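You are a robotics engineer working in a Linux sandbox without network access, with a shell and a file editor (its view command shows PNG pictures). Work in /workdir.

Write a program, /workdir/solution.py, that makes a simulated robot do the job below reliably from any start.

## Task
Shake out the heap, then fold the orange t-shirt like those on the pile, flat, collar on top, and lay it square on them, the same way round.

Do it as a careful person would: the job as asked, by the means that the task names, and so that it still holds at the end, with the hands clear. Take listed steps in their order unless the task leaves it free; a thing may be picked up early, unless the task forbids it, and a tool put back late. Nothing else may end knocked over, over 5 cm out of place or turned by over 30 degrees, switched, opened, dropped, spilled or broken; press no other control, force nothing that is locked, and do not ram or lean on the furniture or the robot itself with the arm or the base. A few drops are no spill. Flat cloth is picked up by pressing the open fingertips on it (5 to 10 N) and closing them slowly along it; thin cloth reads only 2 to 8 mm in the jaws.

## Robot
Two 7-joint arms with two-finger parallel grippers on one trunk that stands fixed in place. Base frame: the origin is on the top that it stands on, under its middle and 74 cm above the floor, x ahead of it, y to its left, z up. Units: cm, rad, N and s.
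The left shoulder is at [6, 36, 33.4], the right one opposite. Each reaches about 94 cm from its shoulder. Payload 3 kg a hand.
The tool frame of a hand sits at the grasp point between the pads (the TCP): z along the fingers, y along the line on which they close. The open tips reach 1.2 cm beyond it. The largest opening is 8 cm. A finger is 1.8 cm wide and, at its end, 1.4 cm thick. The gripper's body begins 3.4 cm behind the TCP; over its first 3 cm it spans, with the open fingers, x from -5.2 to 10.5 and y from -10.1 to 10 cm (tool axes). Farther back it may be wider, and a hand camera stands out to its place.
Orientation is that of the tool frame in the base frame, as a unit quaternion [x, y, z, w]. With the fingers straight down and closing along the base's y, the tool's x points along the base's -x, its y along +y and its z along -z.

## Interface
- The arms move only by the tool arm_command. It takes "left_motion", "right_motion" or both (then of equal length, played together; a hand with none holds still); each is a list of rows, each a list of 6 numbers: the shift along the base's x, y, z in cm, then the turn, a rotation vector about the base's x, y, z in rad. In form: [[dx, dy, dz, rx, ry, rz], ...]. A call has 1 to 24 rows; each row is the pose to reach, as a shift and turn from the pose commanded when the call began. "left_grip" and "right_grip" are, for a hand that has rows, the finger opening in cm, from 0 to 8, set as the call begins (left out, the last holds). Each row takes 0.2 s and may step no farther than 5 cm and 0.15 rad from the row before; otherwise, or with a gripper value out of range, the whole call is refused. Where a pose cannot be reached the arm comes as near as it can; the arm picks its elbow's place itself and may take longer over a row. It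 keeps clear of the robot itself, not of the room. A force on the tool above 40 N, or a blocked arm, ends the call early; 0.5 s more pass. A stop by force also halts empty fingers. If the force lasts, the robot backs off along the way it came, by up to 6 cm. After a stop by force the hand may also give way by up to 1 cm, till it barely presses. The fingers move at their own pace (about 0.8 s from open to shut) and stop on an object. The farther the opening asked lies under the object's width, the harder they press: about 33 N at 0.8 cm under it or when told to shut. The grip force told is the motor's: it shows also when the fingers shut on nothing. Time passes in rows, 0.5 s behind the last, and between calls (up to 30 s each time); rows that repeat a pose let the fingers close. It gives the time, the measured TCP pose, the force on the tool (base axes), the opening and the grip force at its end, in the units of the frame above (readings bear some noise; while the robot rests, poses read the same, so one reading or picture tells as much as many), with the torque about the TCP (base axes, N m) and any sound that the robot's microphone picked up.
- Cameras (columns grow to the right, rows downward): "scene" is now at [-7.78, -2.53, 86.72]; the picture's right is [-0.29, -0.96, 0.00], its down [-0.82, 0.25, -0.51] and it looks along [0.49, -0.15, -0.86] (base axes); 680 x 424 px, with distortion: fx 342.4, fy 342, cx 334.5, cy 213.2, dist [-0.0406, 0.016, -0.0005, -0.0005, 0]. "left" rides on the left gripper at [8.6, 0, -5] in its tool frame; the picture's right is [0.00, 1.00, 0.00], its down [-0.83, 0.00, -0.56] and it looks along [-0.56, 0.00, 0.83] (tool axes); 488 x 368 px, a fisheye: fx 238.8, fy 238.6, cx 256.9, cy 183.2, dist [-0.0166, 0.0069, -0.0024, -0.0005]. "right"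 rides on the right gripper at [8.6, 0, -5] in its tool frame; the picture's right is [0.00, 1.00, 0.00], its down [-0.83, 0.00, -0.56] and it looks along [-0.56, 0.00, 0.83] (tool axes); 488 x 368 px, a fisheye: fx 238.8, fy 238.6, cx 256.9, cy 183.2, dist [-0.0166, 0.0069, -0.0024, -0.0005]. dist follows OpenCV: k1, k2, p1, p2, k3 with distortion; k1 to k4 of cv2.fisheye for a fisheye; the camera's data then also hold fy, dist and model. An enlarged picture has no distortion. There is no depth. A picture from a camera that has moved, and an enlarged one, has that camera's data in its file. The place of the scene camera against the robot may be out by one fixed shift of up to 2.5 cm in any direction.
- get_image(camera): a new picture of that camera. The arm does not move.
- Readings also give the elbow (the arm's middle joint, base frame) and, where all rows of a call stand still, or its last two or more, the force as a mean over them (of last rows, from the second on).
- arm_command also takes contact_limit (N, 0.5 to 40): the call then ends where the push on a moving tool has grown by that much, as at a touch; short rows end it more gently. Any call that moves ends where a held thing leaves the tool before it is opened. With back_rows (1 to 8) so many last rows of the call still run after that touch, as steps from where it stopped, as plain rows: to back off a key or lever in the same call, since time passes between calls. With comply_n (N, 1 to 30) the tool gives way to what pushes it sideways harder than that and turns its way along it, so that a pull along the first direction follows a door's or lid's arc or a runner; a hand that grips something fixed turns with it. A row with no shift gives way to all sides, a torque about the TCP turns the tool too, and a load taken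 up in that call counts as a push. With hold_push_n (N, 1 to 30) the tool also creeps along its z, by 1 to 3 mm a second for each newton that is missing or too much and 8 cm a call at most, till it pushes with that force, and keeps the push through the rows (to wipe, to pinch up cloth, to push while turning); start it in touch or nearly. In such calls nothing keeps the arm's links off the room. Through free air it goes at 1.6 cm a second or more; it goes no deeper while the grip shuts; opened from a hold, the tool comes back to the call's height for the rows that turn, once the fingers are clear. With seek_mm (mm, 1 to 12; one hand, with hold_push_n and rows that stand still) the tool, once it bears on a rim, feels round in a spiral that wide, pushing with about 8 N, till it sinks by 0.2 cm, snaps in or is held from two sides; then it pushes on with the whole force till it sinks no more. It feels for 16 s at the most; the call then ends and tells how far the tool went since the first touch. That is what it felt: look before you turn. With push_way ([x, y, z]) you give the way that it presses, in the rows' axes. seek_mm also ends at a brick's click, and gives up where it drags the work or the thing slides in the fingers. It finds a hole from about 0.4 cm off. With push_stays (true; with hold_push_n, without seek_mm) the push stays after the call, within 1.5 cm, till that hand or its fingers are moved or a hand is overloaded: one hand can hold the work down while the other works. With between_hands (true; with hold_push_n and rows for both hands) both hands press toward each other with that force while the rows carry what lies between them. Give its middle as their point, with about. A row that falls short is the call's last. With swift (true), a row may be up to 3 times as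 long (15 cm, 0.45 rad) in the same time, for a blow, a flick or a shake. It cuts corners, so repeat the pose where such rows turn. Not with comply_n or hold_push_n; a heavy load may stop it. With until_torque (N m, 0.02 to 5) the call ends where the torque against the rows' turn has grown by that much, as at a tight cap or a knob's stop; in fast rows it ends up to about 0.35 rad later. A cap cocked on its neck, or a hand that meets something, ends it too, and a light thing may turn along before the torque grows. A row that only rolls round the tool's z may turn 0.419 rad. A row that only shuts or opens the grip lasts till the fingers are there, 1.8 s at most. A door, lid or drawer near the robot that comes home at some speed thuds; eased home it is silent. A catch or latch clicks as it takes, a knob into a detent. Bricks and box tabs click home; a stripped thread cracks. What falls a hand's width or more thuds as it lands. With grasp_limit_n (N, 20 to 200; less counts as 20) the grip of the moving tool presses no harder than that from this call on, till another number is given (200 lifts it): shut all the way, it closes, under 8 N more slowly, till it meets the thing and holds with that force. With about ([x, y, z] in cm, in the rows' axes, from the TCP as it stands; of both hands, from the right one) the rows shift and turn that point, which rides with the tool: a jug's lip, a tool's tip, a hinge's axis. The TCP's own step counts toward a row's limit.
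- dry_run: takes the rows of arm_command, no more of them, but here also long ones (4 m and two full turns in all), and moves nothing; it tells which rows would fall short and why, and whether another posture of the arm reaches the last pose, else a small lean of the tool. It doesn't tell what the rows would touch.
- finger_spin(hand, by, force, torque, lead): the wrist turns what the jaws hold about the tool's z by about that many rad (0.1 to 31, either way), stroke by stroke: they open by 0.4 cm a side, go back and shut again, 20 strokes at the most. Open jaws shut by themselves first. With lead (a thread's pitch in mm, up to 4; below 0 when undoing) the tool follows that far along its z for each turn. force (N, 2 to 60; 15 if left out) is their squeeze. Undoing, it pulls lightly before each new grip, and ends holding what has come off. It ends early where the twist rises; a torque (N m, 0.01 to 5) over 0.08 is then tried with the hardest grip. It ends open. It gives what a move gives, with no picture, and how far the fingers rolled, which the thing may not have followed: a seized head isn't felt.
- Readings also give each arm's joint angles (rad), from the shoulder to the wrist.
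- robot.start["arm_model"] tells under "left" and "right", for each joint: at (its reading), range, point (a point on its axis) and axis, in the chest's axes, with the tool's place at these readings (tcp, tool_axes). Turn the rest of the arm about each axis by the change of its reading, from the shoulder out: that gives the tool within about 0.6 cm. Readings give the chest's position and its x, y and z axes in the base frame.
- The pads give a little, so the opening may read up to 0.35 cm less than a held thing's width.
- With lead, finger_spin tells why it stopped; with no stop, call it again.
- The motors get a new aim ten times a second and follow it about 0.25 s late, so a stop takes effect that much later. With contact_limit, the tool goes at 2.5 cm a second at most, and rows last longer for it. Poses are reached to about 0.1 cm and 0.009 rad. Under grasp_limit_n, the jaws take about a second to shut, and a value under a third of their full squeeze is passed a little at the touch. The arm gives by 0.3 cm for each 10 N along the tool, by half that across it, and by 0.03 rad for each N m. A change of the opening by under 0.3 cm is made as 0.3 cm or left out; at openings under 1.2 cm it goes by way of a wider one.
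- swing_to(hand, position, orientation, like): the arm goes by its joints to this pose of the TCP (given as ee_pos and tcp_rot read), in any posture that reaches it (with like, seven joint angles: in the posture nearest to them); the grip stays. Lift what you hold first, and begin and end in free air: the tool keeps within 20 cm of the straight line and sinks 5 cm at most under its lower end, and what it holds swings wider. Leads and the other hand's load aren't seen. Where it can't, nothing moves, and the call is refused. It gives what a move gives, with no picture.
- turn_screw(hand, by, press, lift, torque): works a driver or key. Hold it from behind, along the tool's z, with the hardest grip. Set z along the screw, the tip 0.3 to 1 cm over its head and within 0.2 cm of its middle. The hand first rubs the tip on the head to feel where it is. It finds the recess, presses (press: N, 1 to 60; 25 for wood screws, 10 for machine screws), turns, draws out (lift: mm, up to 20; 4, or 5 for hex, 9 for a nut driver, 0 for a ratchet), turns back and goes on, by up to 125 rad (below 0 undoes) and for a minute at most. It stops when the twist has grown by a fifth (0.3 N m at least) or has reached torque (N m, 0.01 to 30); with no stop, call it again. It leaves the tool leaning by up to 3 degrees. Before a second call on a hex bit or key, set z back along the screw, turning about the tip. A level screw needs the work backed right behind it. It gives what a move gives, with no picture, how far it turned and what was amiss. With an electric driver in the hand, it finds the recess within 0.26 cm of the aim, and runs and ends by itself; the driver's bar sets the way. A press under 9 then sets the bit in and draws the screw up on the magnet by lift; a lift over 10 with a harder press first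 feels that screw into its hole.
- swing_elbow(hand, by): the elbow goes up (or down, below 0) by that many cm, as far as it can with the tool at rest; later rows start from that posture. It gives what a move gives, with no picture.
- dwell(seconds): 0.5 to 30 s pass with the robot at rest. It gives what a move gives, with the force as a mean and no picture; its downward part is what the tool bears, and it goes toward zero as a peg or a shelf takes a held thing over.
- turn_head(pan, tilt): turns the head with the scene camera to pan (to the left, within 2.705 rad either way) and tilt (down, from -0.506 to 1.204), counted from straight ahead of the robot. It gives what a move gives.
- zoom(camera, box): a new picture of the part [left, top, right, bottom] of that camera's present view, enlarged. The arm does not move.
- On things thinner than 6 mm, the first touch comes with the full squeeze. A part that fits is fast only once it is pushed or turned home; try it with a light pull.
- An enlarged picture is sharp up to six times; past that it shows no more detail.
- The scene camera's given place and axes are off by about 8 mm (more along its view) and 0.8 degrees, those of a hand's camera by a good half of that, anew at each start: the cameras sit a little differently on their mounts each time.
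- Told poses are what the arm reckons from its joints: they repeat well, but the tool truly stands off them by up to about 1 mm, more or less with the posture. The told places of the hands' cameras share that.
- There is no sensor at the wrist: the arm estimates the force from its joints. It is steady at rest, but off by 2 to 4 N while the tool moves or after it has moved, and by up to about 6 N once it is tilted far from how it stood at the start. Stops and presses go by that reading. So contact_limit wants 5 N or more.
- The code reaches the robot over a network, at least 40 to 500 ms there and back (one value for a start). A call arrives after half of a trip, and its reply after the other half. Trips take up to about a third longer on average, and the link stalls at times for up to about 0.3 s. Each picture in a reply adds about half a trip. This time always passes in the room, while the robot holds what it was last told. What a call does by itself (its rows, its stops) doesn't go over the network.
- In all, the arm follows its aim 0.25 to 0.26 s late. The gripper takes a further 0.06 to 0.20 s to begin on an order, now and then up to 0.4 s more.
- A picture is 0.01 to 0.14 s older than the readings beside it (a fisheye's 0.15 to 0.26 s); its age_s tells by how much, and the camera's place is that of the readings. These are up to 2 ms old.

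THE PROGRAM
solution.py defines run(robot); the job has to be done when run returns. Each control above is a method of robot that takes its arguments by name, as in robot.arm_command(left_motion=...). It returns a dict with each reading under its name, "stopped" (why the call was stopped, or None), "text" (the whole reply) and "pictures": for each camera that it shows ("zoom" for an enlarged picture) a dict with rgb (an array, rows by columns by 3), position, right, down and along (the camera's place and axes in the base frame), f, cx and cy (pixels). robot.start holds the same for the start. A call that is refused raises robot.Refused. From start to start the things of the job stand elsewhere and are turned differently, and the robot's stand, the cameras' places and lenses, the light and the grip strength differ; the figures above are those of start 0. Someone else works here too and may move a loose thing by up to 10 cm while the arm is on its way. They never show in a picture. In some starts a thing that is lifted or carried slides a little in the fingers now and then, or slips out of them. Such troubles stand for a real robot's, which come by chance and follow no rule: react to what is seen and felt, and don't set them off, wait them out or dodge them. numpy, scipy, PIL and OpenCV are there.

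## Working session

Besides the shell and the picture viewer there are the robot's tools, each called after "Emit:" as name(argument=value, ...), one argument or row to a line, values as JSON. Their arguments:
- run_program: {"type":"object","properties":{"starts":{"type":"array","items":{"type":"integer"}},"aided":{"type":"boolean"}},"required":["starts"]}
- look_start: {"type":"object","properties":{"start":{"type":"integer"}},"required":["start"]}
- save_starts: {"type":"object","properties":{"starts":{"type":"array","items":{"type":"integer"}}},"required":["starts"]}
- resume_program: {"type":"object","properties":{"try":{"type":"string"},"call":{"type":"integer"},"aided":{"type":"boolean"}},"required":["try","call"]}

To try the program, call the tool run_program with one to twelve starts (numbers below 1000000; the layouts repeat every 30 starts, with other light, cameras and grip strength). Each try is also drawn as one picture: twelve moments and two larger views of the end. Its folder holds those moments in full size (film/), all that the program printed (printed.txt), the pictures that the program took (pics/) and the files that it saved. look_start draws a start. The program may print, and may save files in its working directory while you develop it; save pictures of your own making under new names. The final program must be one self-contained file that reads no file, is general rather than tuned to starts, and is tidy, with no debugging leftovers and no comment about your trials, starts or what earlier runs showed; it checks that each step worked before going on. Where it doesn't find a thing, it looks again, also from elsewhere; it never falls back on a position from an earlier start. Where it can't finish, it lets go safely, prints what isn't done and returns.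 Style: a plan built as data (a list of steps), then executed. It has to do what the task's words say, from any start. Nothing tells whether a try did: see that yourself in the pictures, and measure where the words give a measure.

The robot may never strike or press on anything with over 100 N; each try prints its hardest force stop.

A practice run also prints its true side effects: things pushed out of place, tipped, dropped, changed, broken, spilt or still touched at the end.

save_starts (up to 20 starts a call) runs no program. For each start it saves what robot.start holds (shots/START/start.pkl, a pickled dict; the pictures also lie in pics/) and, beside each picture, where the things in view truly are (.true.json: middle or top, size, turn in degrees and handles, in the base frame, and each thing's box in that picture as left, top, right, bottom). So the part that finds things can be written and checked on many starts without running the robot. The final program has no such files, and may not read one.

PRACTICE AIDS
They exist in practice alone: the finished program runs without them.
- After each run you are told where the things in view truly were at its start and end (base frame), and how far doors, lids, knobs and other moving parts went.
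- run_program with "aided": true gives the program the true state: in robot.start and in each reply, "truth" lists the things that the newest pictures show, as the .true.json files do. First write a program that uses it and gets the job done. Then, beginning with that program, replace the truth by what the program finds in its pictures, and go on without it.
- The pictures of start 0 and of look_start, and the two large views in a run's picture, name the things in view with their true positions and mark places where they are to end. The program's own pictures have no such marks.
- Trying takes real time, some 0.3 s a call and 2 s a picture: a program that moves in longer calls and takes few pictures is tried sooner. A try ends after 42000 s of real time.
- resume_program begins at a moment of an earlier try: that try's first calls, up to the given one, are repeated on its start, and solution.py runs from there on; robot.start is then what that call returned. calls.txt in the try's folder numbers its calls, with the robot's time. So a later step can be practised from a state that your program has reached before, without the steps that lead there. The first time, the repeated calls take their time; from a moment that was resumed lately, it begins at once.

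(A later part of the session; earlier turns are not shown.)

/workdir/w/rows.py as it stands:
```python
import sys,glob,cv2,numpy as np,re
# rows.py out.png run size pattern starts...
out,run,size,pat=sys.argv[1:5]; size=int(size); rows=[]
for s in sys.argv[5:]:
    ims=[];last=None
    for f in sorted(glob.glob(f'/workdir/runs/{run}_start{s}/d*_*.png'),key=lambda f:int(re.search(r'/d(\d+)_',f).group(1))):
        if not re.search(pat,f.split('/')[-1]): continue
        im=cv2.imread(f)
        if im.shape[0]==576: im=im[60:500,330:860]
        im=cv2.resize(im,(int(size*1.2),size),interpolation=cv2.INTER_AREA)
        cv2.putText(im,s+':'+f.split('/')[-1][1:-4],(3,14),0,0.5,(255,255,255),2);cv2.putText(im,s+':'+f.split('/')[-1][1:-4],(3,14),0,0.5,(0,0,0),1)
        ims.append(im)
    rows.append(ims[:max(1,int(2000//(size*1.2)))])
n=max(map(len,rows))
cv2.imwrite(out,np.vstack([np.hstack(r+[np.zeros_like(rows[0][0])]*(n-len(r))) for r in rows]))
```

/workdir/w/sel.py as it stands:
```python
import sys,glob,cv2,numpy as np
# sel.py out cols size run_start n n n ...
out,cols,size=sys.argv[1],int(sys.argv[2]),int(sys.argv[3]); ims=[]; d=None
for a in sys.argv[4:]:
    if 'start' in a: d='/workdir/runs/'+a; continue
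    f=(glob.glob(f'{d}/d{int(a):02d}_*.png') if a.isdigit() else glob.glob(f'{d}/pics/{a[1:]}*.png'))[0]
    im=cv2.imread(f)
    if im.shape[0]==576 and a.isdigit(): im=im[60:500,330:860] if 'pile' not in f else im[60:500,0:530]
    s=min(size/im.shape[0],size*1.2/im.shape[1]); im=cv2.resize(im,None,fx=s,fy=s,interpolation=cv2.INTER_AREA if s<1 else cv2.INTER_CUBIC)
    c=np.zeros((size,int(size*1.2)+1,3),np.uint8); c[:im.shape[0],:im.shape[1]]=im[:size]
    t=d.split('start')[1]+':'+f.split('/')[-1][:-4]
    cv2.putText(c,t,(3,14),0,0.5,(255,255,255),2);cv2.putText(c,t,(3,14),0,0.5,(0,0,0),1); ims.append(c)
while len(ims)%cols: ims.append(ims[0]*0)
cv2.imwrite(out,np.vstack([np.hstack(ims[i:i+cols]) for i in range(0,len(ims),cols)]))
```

View /tmp/a.png

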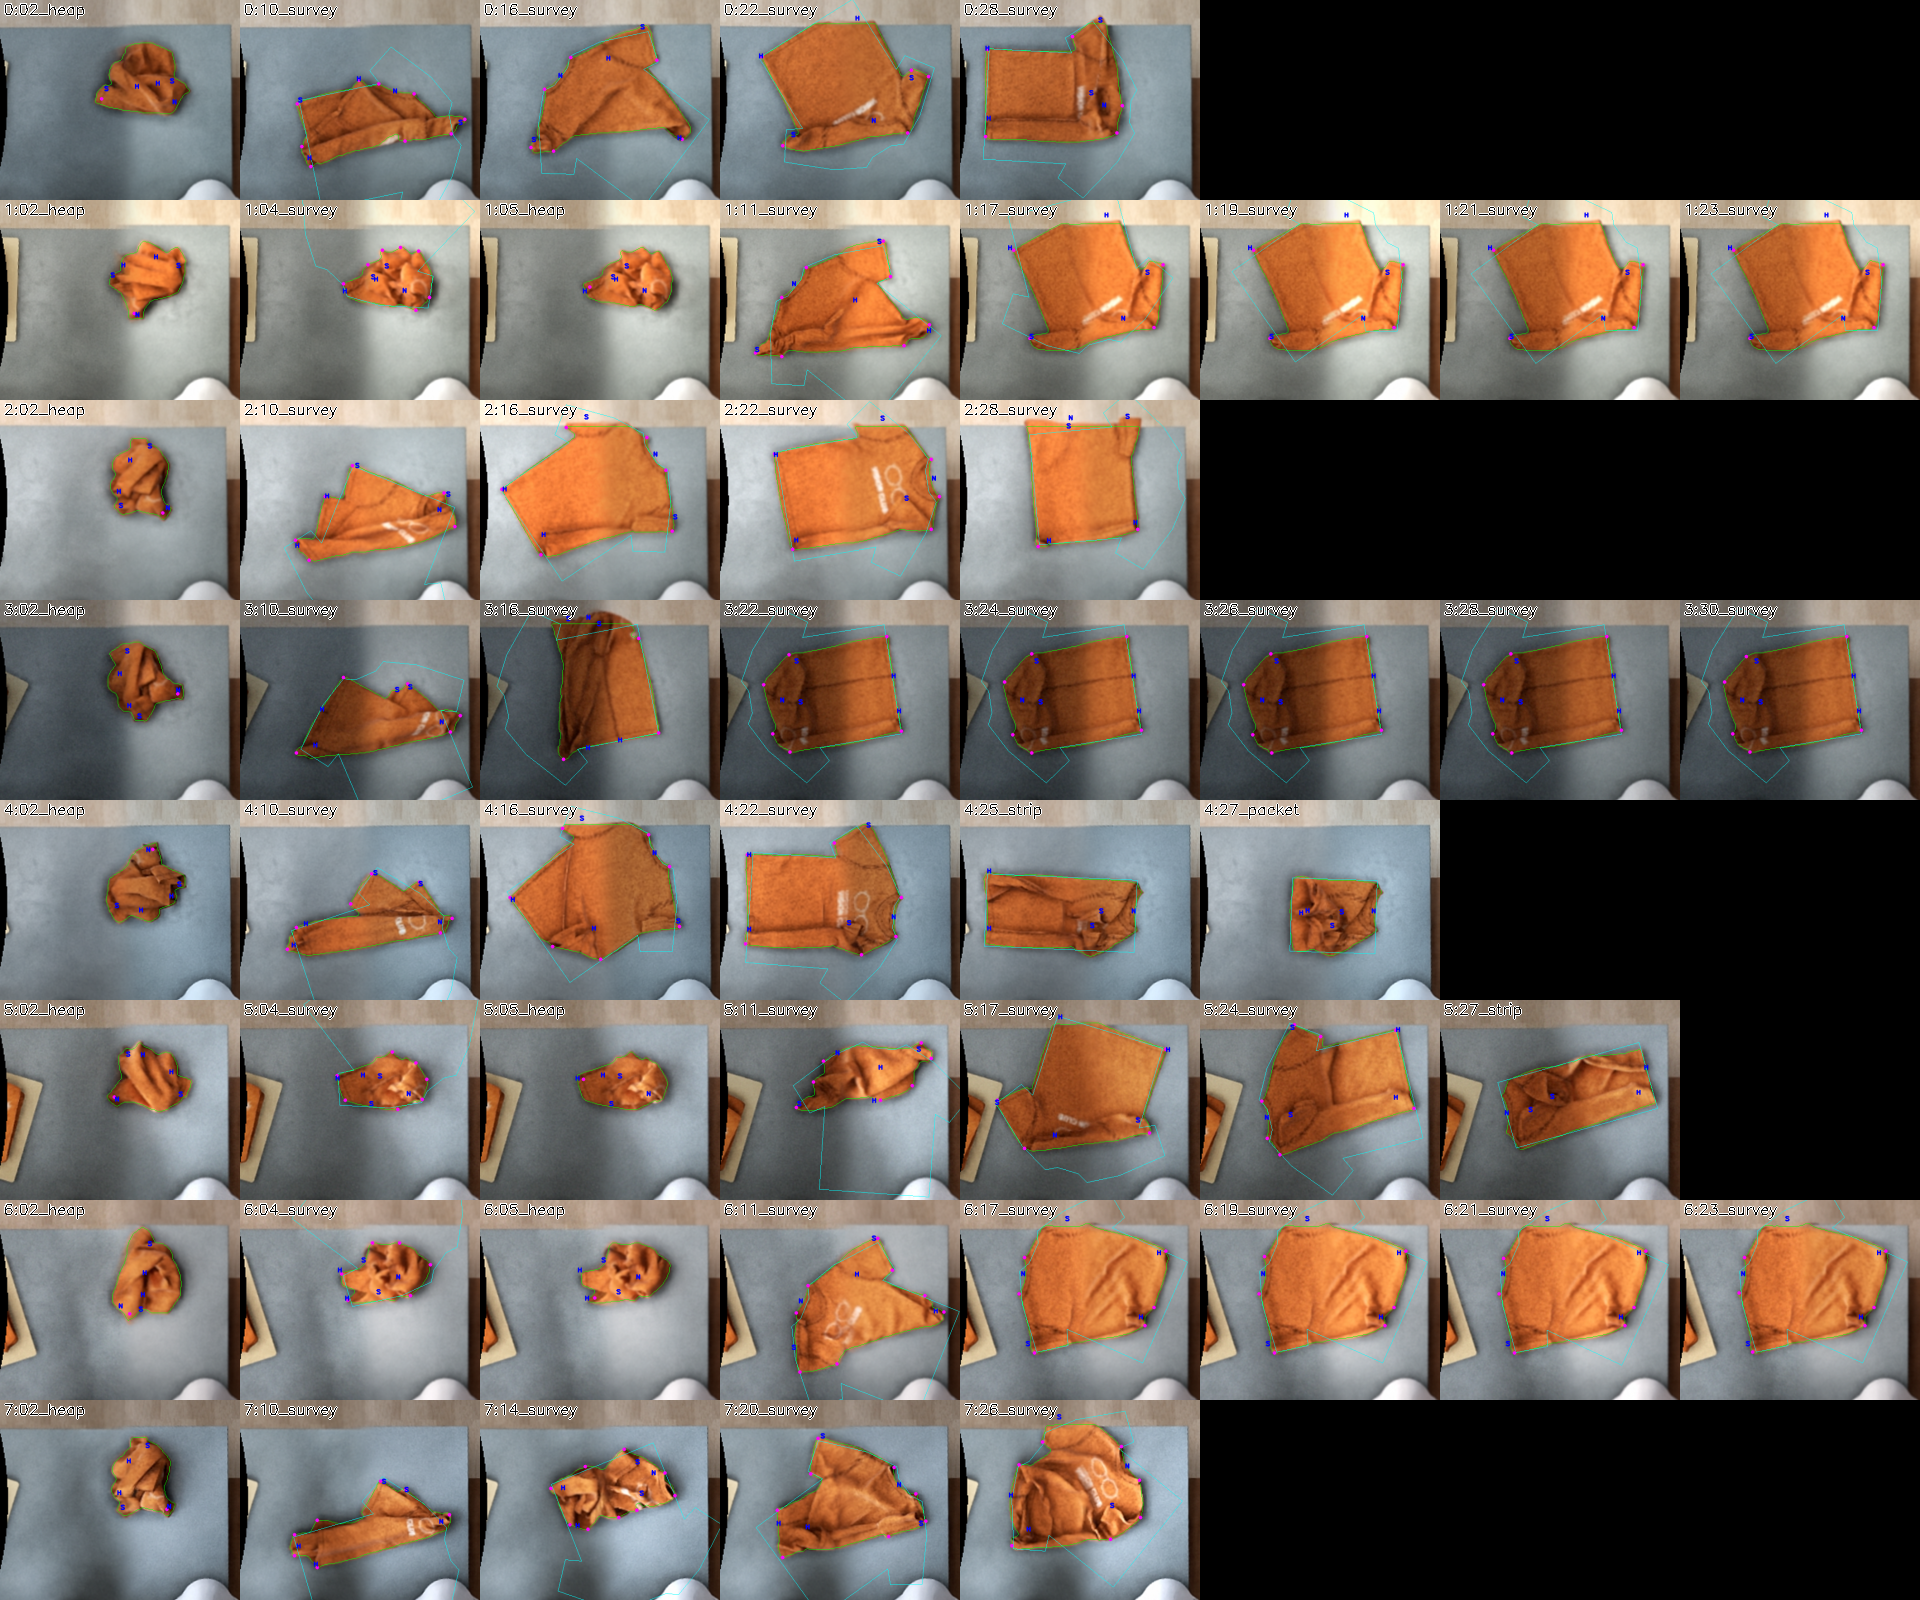

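```bash
cd /workdir; nproc; tail -n 25 runs/008_start2/log.txt | cut -c1-200; sed -n '/STEP fold_far_side/,$p' runs/010_start4/log.txt | cut -c1-220
```

```text
2
RES pair0 l [40, -30, 11, -180, 0, 0] e8.4 a1 ex36 r [26, -30, 11, 0, 0, 0] e8.8 a1 ex-16 stopped in row 2 (right hand): the arm was blocked; the commanded pose is now the measured one
  t=46.2 l [40.95, -21.05, 11.14] w8.00 F[3.5, 3.5, -1.9] r [27.55, -20.87, 10.89] w8.00 F[-0.9, 1.3, -0.2] stopped in row 2 (right hand): the arm was blocked (upper arm on something outside); the com
  OFF left [  44.  -10.   11. -180.  -15.    0.]
  OFF right [ 26.5 -10.   11.    0.   15.    0. ]
RES sep l [44, -10, 11, -180, -15, 0] e11.5 a15 ex36 r [26, -10, 11, 0, 15, 0] e10.9 a15 ex-16 stopped in row 2 (right hand): the arm was blocked (upper arm on something outside); the commanded pose i
  t=47.0 l [40.56, -21.29, 11.17] w8.00 F[0.4, 0.0, -2.0] r [27.58, -20.99, 10.91] w8.00 F[-1.8, 1.7, -0.5] stopped in row 1 (right hand): the arm was blocked; the commanded pose is now the measured o
  OFF left [  46.  -10.   11. -180.   -8.    0.]
  OFF right [ 32. -10.  11.   0.   8.   0.]
RES pairx l [46, -10, 11, -180, -8, 0] e12.5 a7 ex36 r [32, -10, 11, 0, 8, 0] e11.8 a8 ex-16 stopped in row 1 (right hand): the arm was blocked; the commanded pose is now the measured one
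  t=49.3 l [40.64, -21.4, 11.22] w8.00 F[0.6, -0.4, -1.6] r [27.49, -21.03, 10.86] w8.00 F[0.6, -0.2, -0.3] stopped in row 1 (right hand): the arm was blocked; the commanded pose is now the measured o
  OFF left [  46.  -30.   11. -180.   -8.    0.]
  OFF right [ 32. -30.  11.   0.   8.   0.]
RES pairx l [46, -30, 11, -180, -8, 0] e10.1 a7 ex36 r [32, -30, 11, 0, 8, 0] e10.0 a9 ex-15 stopped in row 1 (right hand): the arm was blocked; the commanded pose is now the measured one
  t=50.4 l [40.56, -21.18, 11.49] w8.00 F[0.2, 1.8, -1.2] r [27.54, -21.02, 10.94] w8.00 F[-0.6, 0.8, 1.1] stopped in row 1 (right hand): the arm was blocked; the commanded pose is now the measured on
  OFF left [  40.   10.   30. -180.    0.    0.]
  OFF right [ 40. -30.  30.   0.   0.   0.]
RES away l [40, 10, 30, -180, 0, 0] e36.3 a1 ex36 r [40, -30, 30, 0, 0, 0] e24.5 a2 ex-16 stopped in row 1 (right hand): the arm was blocked; the commanded pose is now the measured one
  t=54.5 l [28.03, 29.87, 27.94] w8.00 F[1.2, -0.5, -1.1] r [27.55, -21.02, 10.93] w8.00 F[-0.2, 0.7, 0.7]  9s 
RES pile l [28, 30, 28, -90, -20, 0] e0.1 a0 ex4 
  t=55.4 l [23.95, 30.03, 28.01] w8.00 F[1.6, -0.8, -0.2] r [27.55, -21.02, 10.93] w8.00 F[0.0, 0.7, 0.8]  2s 
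RES pile l [24, 30, 28, -90, -30, 0] e0.1 a0 ex4 
  t=56.4 l [21.02, 29.99, 28.03] w8.00 F[0.7, 0.0, -1.3] r [27.55, -21.02, 10.93] w8.00 F[-0.2, 0.7, 0.7]  2s 
RES pile l [21, 30, 28, -90, -40, 0] e0.0 a0 ex4 
  t=57.9 l [18.96, 30.05, 27.99] w8.00 F[2.5, -1.4, -0.5] r [27.55, -21.02, 10.93] w8.00 F[0.0, 0.6, 0.9]  4s 
RES pile l [19, 30, 28, -90, -45, 0] e0.1 a0 ex4 
STEP fold_far_side
  t=152.5 l [44.99, 11.67, 14.03] w4.00 F[-0.4, 0.6, -0.4] e17 q0.7 r [52.22, -17.88, 13.92] w4.00 F[-0.2, 0.1, -1.7] e19 q-0.1 35s {'left_grip': 4.0, 'right_grip': 4.0} 
  show 23 close
  show 24 close
  t=155.4 l [45.0, 11.63, 1.8] w4.00 F[1.4, 1.2, 0.4] e28 q0.4 r [52.22, -17.94, 1.83] w4.00 F[-0.4, -1.3, 0.2] e27 q-0.0 49s  
  t=156.7 l [45.08, 11.62, 1.5] w4.00 F[-1.5, 2.2, 6.6] e28 q0.4 r [52.25, -17.9, 1.51] w4.00 F[-1.4, -1.4, 5.8] e27 q-0.0 45s {'hold_push_n': 7} 
  t=162.4 l [45.08, 11.6, 1.51] w0.41 F[-1.7, 3.2, 7.0] e28 q0.4 r [52.3, -17.86, 1.5] w0.39 F[-1.8, -0.6, 6.9] e27 q-0.0 205s {'left_grip': 0.0, 'right_grip': 0.0, 'hold_push_n': 7} 
PINCH 0 {'left': ([45.0, 11.7], np.float64(2.9410882339705484), 0.41), 'right': ([52.2, -17.9], 3.5999999999999996, 0.39)}
FAR near_edge 10.5 {'left': (array([42.47054373, 11.89754262]), np.float64(2.5228621079485603)), 'right': (array([ 40.94367071, -17.10555249]), np.float64(11.285399680394262))}
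  t=165.6 l [40.97, 12.01, 2.77] w0.39 F[0.5, 1.6, 0.3] e24 q-0.1 r [30.65, -16.45, 3.89] w0.37 F[0.4, -0.2, -1.0] e18 q-0.4 116s  
  t=166.9 l [40.95, 12.02, 2.75] w4.00 F[0.3, 1.2, 0.1] e24 q-0.1 r [30.63, -16.47, 3.81] w3.98 F[1.0, -0.8, -2.7] e18 q-0.4 41s {'left_grip': 4.0, 'right_grip': 4.0} 
  t=170.4 l [35.0, 2.05, 42.03] w4.00 F[-1.0, 1.1, -0.2] e-1 q0.6 r [35.94, -29.99, 41.97] w3.98 F[-1.6, 0.9, -1.2] e-6 q-0.4 66s  
    T [[43.1, 12.9, 1.1], [27.3, 12.9, 1.5], [28.0, -15.6, 0.5], [32.1, -18.1, 2.4]] [32.0, -27.0, 0.2] 0.54 4.8
MEASURE strip [31.5 -7. ] -92 [19.9 41.4] fill 0.98
  show 25 strip
STEP fold_in_half
  t=174.5 l [32.27, 11.34, 13.98] w4.00 F[-0.5, 0.9, 0.6] e3 q1.0 r [42.08, -54.97, 30.0] w3.98 F[-0.4, 0.0, -1.2] e-5 q-1.0 19s {'left_grip': 4.0} 
  show 26 close
  t=177.2 l [32.13, 10.29, 2.07] w4.00 F[-0.5, 0.9, 0.4] e25 q0.4 r [42.07, -54.98, 30.0] w3.98 F[-0.2, -0.1, -0.7] e-5 q-1.0 21s  
  t=178.6 l [32.12, 10.34, 1.52] w4.00 F[-0.3, 2.1, 2.9] e25 q0.4 r [42.07, -54.97, 30.01] w3.98 F[-0.1, -0.1, -0.9] e-5 q-1.0 41s {'hold_push_n': 7} 
  t=184.3 l [32.14, 10.29, 1.5] w0.30 F[-0.8, 0.6, 6.9] e25 q0.4 r [42.07, -54.97, 30.01] w3.98 F[0.0, -0.4, -0.9] e-5 q-1.0 156s {'left_grip': 0.0, 'hold_push_n': 7} 
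PINCH 0 {'left': ([32.1, 10.4], 2.4, 0.3)}
  t=187.7 l [30.89, -19.15, 4.78] w0.30 F[-0.6, 1.3, 0.7] e26 q0.7 r [42.06, -54.98, 30.0] w3.98 F[0.0, -0.1, -0.4] e-5 q-1.0 125s  
  t=189.0 l [30.88, -19.14, 4.75] w4.00 F[-0.6, 0.7, 0.3] e26 q0.7 r [42.07, -54.96, 30.0] w3.98 F[0.1, -0.2, -0.4] e-5 q-1.0 44s {'left_grip': 4.0} 
  t=192.9 l [35.0, 1.94, 42.07] w4.00 F[-0.4, 0.2, 0.1] e22 q2.2 r [36.01, -29.99, 42.0] w3.98 F[1.2, -1.1, -0.5] e-6 q-0.4 59s  
SWING left
    T [[31.5, -6.9, 1.7], [32.2, -8.7, 2.3], [28.1, -15.6, 0.5], [31.8, -18.2, 1.9]] [32.0, -27.0, 0.2] 0.29 6.7
MEASURE packet [ 30.7 -16. ] -92 [20.1 23.4] fill 0.95
  show 27 packet
STEP lay_on_pile
  t=201.1 l [36.96, 25.05, 39.99] w4.00 F[-0.2, 0.5, 1.2] e-4 q0.0 r [42.05, -55.05, 30.0] w3.98 F[1.2, -0.8, -0.2] e-5 q-1.0 41s  
  t=202.7 l [48.04, 24.91, 39.97] w4.00 F[0.1, 1.4, 0.2] e5 q-0.1 r [42.05, -55.06, 30.0] w3.98 F[0.8, -0.7, -0.5] e-5 q-1.0 8s  
pile [35.2 35.9] 4.0 19.0 x 22.7 way 24 print 4.5
  show 28 pile
  t=206.4 l [30.94, -7.04, 13.94] w4.99 F[-1.0, 1.7, 0.3] e14 q0.2 r [42.05, -55.04, 30.0] w3.98 F[0.4, -0.5, -0.6] e-5 q-1.0 16s {'left_grip': 5.0} 
  show 29 close
  t=208.2 l [30.96, -7.68, 2.94] w4.99 F[-0.4, 2.0, 1.3] e18 q0.1 r [42.05, -55.06, 29.99] w3.98 F[0.3, -0.5, -0.2] e-5 q-1.0 33s  
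  t=209.9 l [31.0, -7.73, 2.43] w4.99 F[-0.1, 1.4, 4.2] e19 q0.1 r [42.05, -55.05, 30.0] w3.98 F[0.1, -0.8, -0.1] e-5 q-1.0 68s {'hold_push_n': 7} 
  t=212.4 l [31.05, -7.72, 2.14] w0.39 F[-1.7, 2.7, 6.9] e19 q0.1 r [42.05, -55.05, 30.0] w3.98 F[0.1, -0.6, -0.2] e-5 q-1.0 94s {'left_grip': 0.0, 'hold_push_n': 7} 
PINCH 0 {'left': ([30.9, -7.7], 2.6999999999999997, 0.39)}
  t=218.0 l [27.12, 29.28, 27.11] w0.39 F[-0.9, 0.1, -0.7] e-8 q-0.2 r [42.06, -55.05, 29.99] w3.98 F[0.6, 0.0, -0.9] e-5 q-1.0 152s  
  t=218.8 l [27.0, 32.26, 27.23] w0.39 F[-0.7, 0.4, -0.5] e-8 q-0.2 r [42.04, -55.06, 30.0] w3.98 F[0.5, -0.6, -0.6] e-5 q-1.0 30s  
    T [[26.2, 33.5, 26.6], [26.2, 32.8, 26.3], [22.8, 16.2, 4.5], [30.3, 17.9, 0.9]] [35.5, 23.2, 4.6] 0.15 28.2
  t=222.3 l [41.61, 38.76, 7.53] w0.39 F[-0.6, 0.6, 1.6] e21 q-0.3 r [42.05, -55.05, 29.99] w3.98 F[0.1, -0.6, -0.8] e-5 q-1.0 113s  
  t=223.6 l [41.62, 38.81, 7.5] w4.97 F[0.8, 0.6, 0.9] e21 q-0.3 r [42.05, -55.05, 29.99] w3.98 F[0.2, -0.5, -0.8] e-5 q-1.0 34s {'left_grip': 5.0} 
  t=226.7 l [36.93, 24.98, 39.96] w4.95 F[0.6, 1.4, 0.1] e-5 q0.1 r [42.04, -55.06, 29.99] w3.98 F[0.4, 0.3, -0.6] e-5 q-1.0 60s  
    T [[41.8, 40.7, 6.6], [41.1, 39.4, 6.9], [31.9, 17.4, 0.9], [27.5, 19.7, 0.9]] [35.0, 23.4, 2.6] 0.25 10.7
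  t=229.0 l [47.99, 24.97, 39.94] w4.95 F[-0.4, 0.7, -0.1] e4 q0.0 r [42.04, -55.05, 30.01] w3.98 F[-0.8, 0.1, -0.8] e-5 q-1.0 10s  
pile [33.8 32.5] 8.0 21.1 x 28.6 way 27 print 0.9
  show 30 pile
  t=231.7 l [45.06, 8.05, 39.93] w4.95 F[-1.2, 0.8, 0.0] e6 q0.1 r [42.04, -55.03, 30.01] w3.98 F[-0.9, 0.0, -0.7] e-5 q-1.0 14s  
```

```bash
cd /workdir; python3 w/rows.py /tmp/a.png 010 260 'survey|strip|packet' 9 13 15 20;  python3 w/sel.py /tmp/b.png 3 520 010_start5 24 27 1 010_start4 22 25 27
```

```text
(no output)
```

View /tmp/b.png

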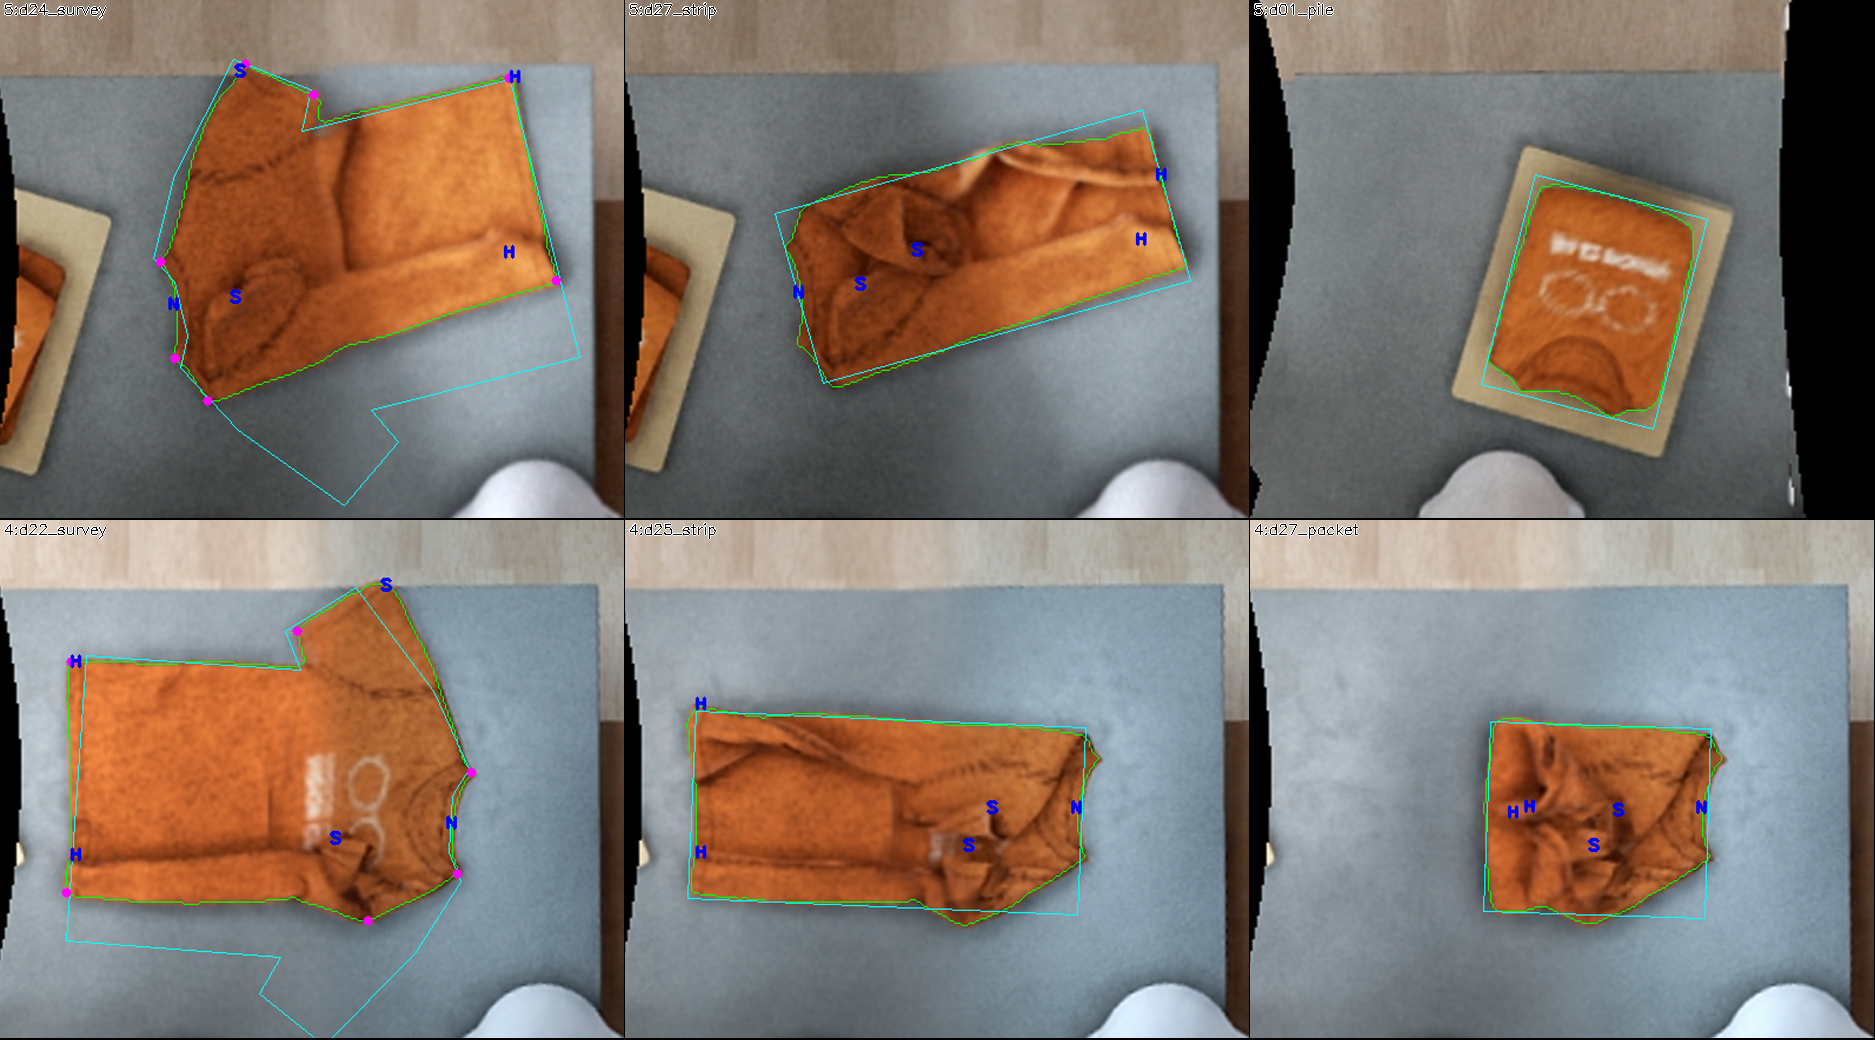

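```bash
cd /workdir; cat shots/0/pics/000_scene.true.json | head -c 1500; echo; grep -h "^pile" runs/010_start*/log.txt runs/006_start*/log.txt | head -40; cat w/kin.py; ls w
```

```text
{"time_s": 0.0, "things": [{"name": "orange t-shirt", "centre": [39.4, -17.6, 2.7], "corners": [[48.1, -13.2, 4.4], [34.8, -4.7, 0.3], [31.2, -26.0, 0.8], [48.1, -26.2, 0.7]], "top_z": 7.7, "own_corners": [[38.8, -16.8, 0.1], [39.7, -22.6, 0.1], [40.3, -26.6, 0.2], [38.2, -8.5, 0.1]], "lies_open": 0.24, "neck": [34.6, -27.2, 0.3], "box": [306, 181, 391, 242]}]}
pile [34.1 33.9] 2.25 19.5 x 23.5 way -7 print 4.3
pile [38.5 29.2] 3.0 19.0 x 23.0 way 0 print 4.7
pile [33.4 33.1] 5.0 18.6 x 22.3 way 3 print 4.5
pile [33.  31.8] 3.5 19.3 x 22.9 way 15 print 4.5
pile [29.8 36.7] 4.75 18.9 x 22.2 way 15 print 3.9
pile [32.1 31.4] 3.75 19.1 x 22.9 way -18 print 4.5
pile [33.1 30.6] 3.5 18.7 x 22.5 way -26 print 4.1
pile [35.4 35.8] 4.75 18.6 x 22.2 way 24 print 4.3
pile [35.2 35.9] 4.0 19.0 x 22.7 way 24 print 4.5
pile [33.8 32.5] 8.0 21.1 x 28.6 way 27 print 0.9
pile [30.6 25.6] 3.25 18.8 x 22.9 way -15 print 4.3
pile [30.6 27.6] 3.75 18.7 x 22.4 way 18 print 4.4
pile [30.7 32.4] 2.75 18.9 x 23.1 way -16 print 4.2
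pile [34.2 29.4] 4.0 18.7 x 22.5 way 3 print 4.2
import numpy as np,pickle
from scipy.spatial.transform import Rotation as Rot
from scipy.optimize import least_squares
M=pickle.load(open('/workdir/shots/0/start.pkl','rb'))['arm_model']
DOWN=Rot.from_quat([0,1,0,0])
def rod(a,t):
    K=np.array([[0,-a[2],a[1]],[a[2],0,-a[0]],[-a[1],a[0],0]]);return np.eye(3)+np.sin(t)*K+(1-np.cos(t))*K@K
def fk(h,q,full=False):
    m=M[h];R=np.eye(3);t=np.array([0,0,33.4]);pts=[];axs=[]
    for i in range(7):
        a=np.array(m['axis'][i]);a/=np.linalg.norm(a);p=np.array(m['point'][i])
        pts.append(R@p+t);axs.append(R@a)
        r=rod(a,q[i]-m['at'][i]); t=t+R@(p-r@p); R=R@r
    P=R@np.array(m['tcp'])+t; Q=R@np.array(m['tool_axes']).T
    return (P,Q,np.array(pts),np.array(axs)) if full else (P,Q)
def ik(h,p,R,q0=None,it=80):
    m=M[h];lo,hi=np.array(m['range']).T
    q=np.array(m['at'] if q0 is None else q0,float);Rm=R.as_matrix()
    for _ in range(it):
        P,Q,pts,axs=fk(h,q,True)
        e=np.r_[p-P,20*Rot.from_matrix(Rm@Q.T).as_rotvec()]
        if np.linalg.norm(e)<.02:break
        J=np.vstack([np.cross(axs,P-pts).T,20*axs.T])
        for _ in range(2):
            dq=J.T@np.linalg.solve(J@J.T+4*np.eye(6),e)
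            bad=((q<=lo+.03)&(dq<0))|((q>=hi-.03)&(dq>0)); J[:,bad]=0
        dq*=min(1,.3/np.abs(dq).max()); q=np.clip(q+dq,lo+.03,hi-.03)
    return q,np.linalg.norm(e)
def pose(yaw,tilt=0):
    # yaw: direction the camera looks toward (deg); tilt: fingers lean that way
    return Rot.from_euler('z',yaw,degrees=True)*Rot.from_euler('y',-tilt,degrees=True)*DOWN
if __name__=='__main__':
    for z in(1,20,45,62):
      for tilt in(-30,-15,0,20,45,70):
        ok=[]
        q=None
        for r in list(range(50,8,-2)):
            q,e=ik('right',np.array([6+r,-36,z]),pose(0,tilt),q)
            if e<.2: ok.append(r)
        q=None
        for r in list(range(50,100,2)):
            q,e=ik('right',np.array([6+r,-36,z]),pose(0,tilt),q)
            if e<.2: ok.append(r)
        print(z,tilt,min(ok),max(ok))
    for h,p in(('left',[40,5,10]),('right',[40,-30,10]),('right',[40,0,10]),('left',[40,-25,10])):
        q=None;o=[]
        for s in(1,-1):
            q=None
            for yaw in range(0,s*300,s*15):
                q,e=ik(h,np.array(p),pose(yaw),q)
                if e>.2 or abs(q[2])>.6:break
            o.append(yaw-s*15)
        print(h,p,o)
base.py
dbg.py
e1.py
fake.py
geo.py
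job.py
kin.py
lib0.py
libv.py
m.png
m0.png
m1.png
m2.png
mock0.py
mock1.py
mont.py
p1.py
p2.py
rows.py
sel.py
sheet.py
t1.py
t10.py
t11.py
t2.py
t3.py
t4.py
t5.py
t6.py
t7.py
t8.py
t9.py
```

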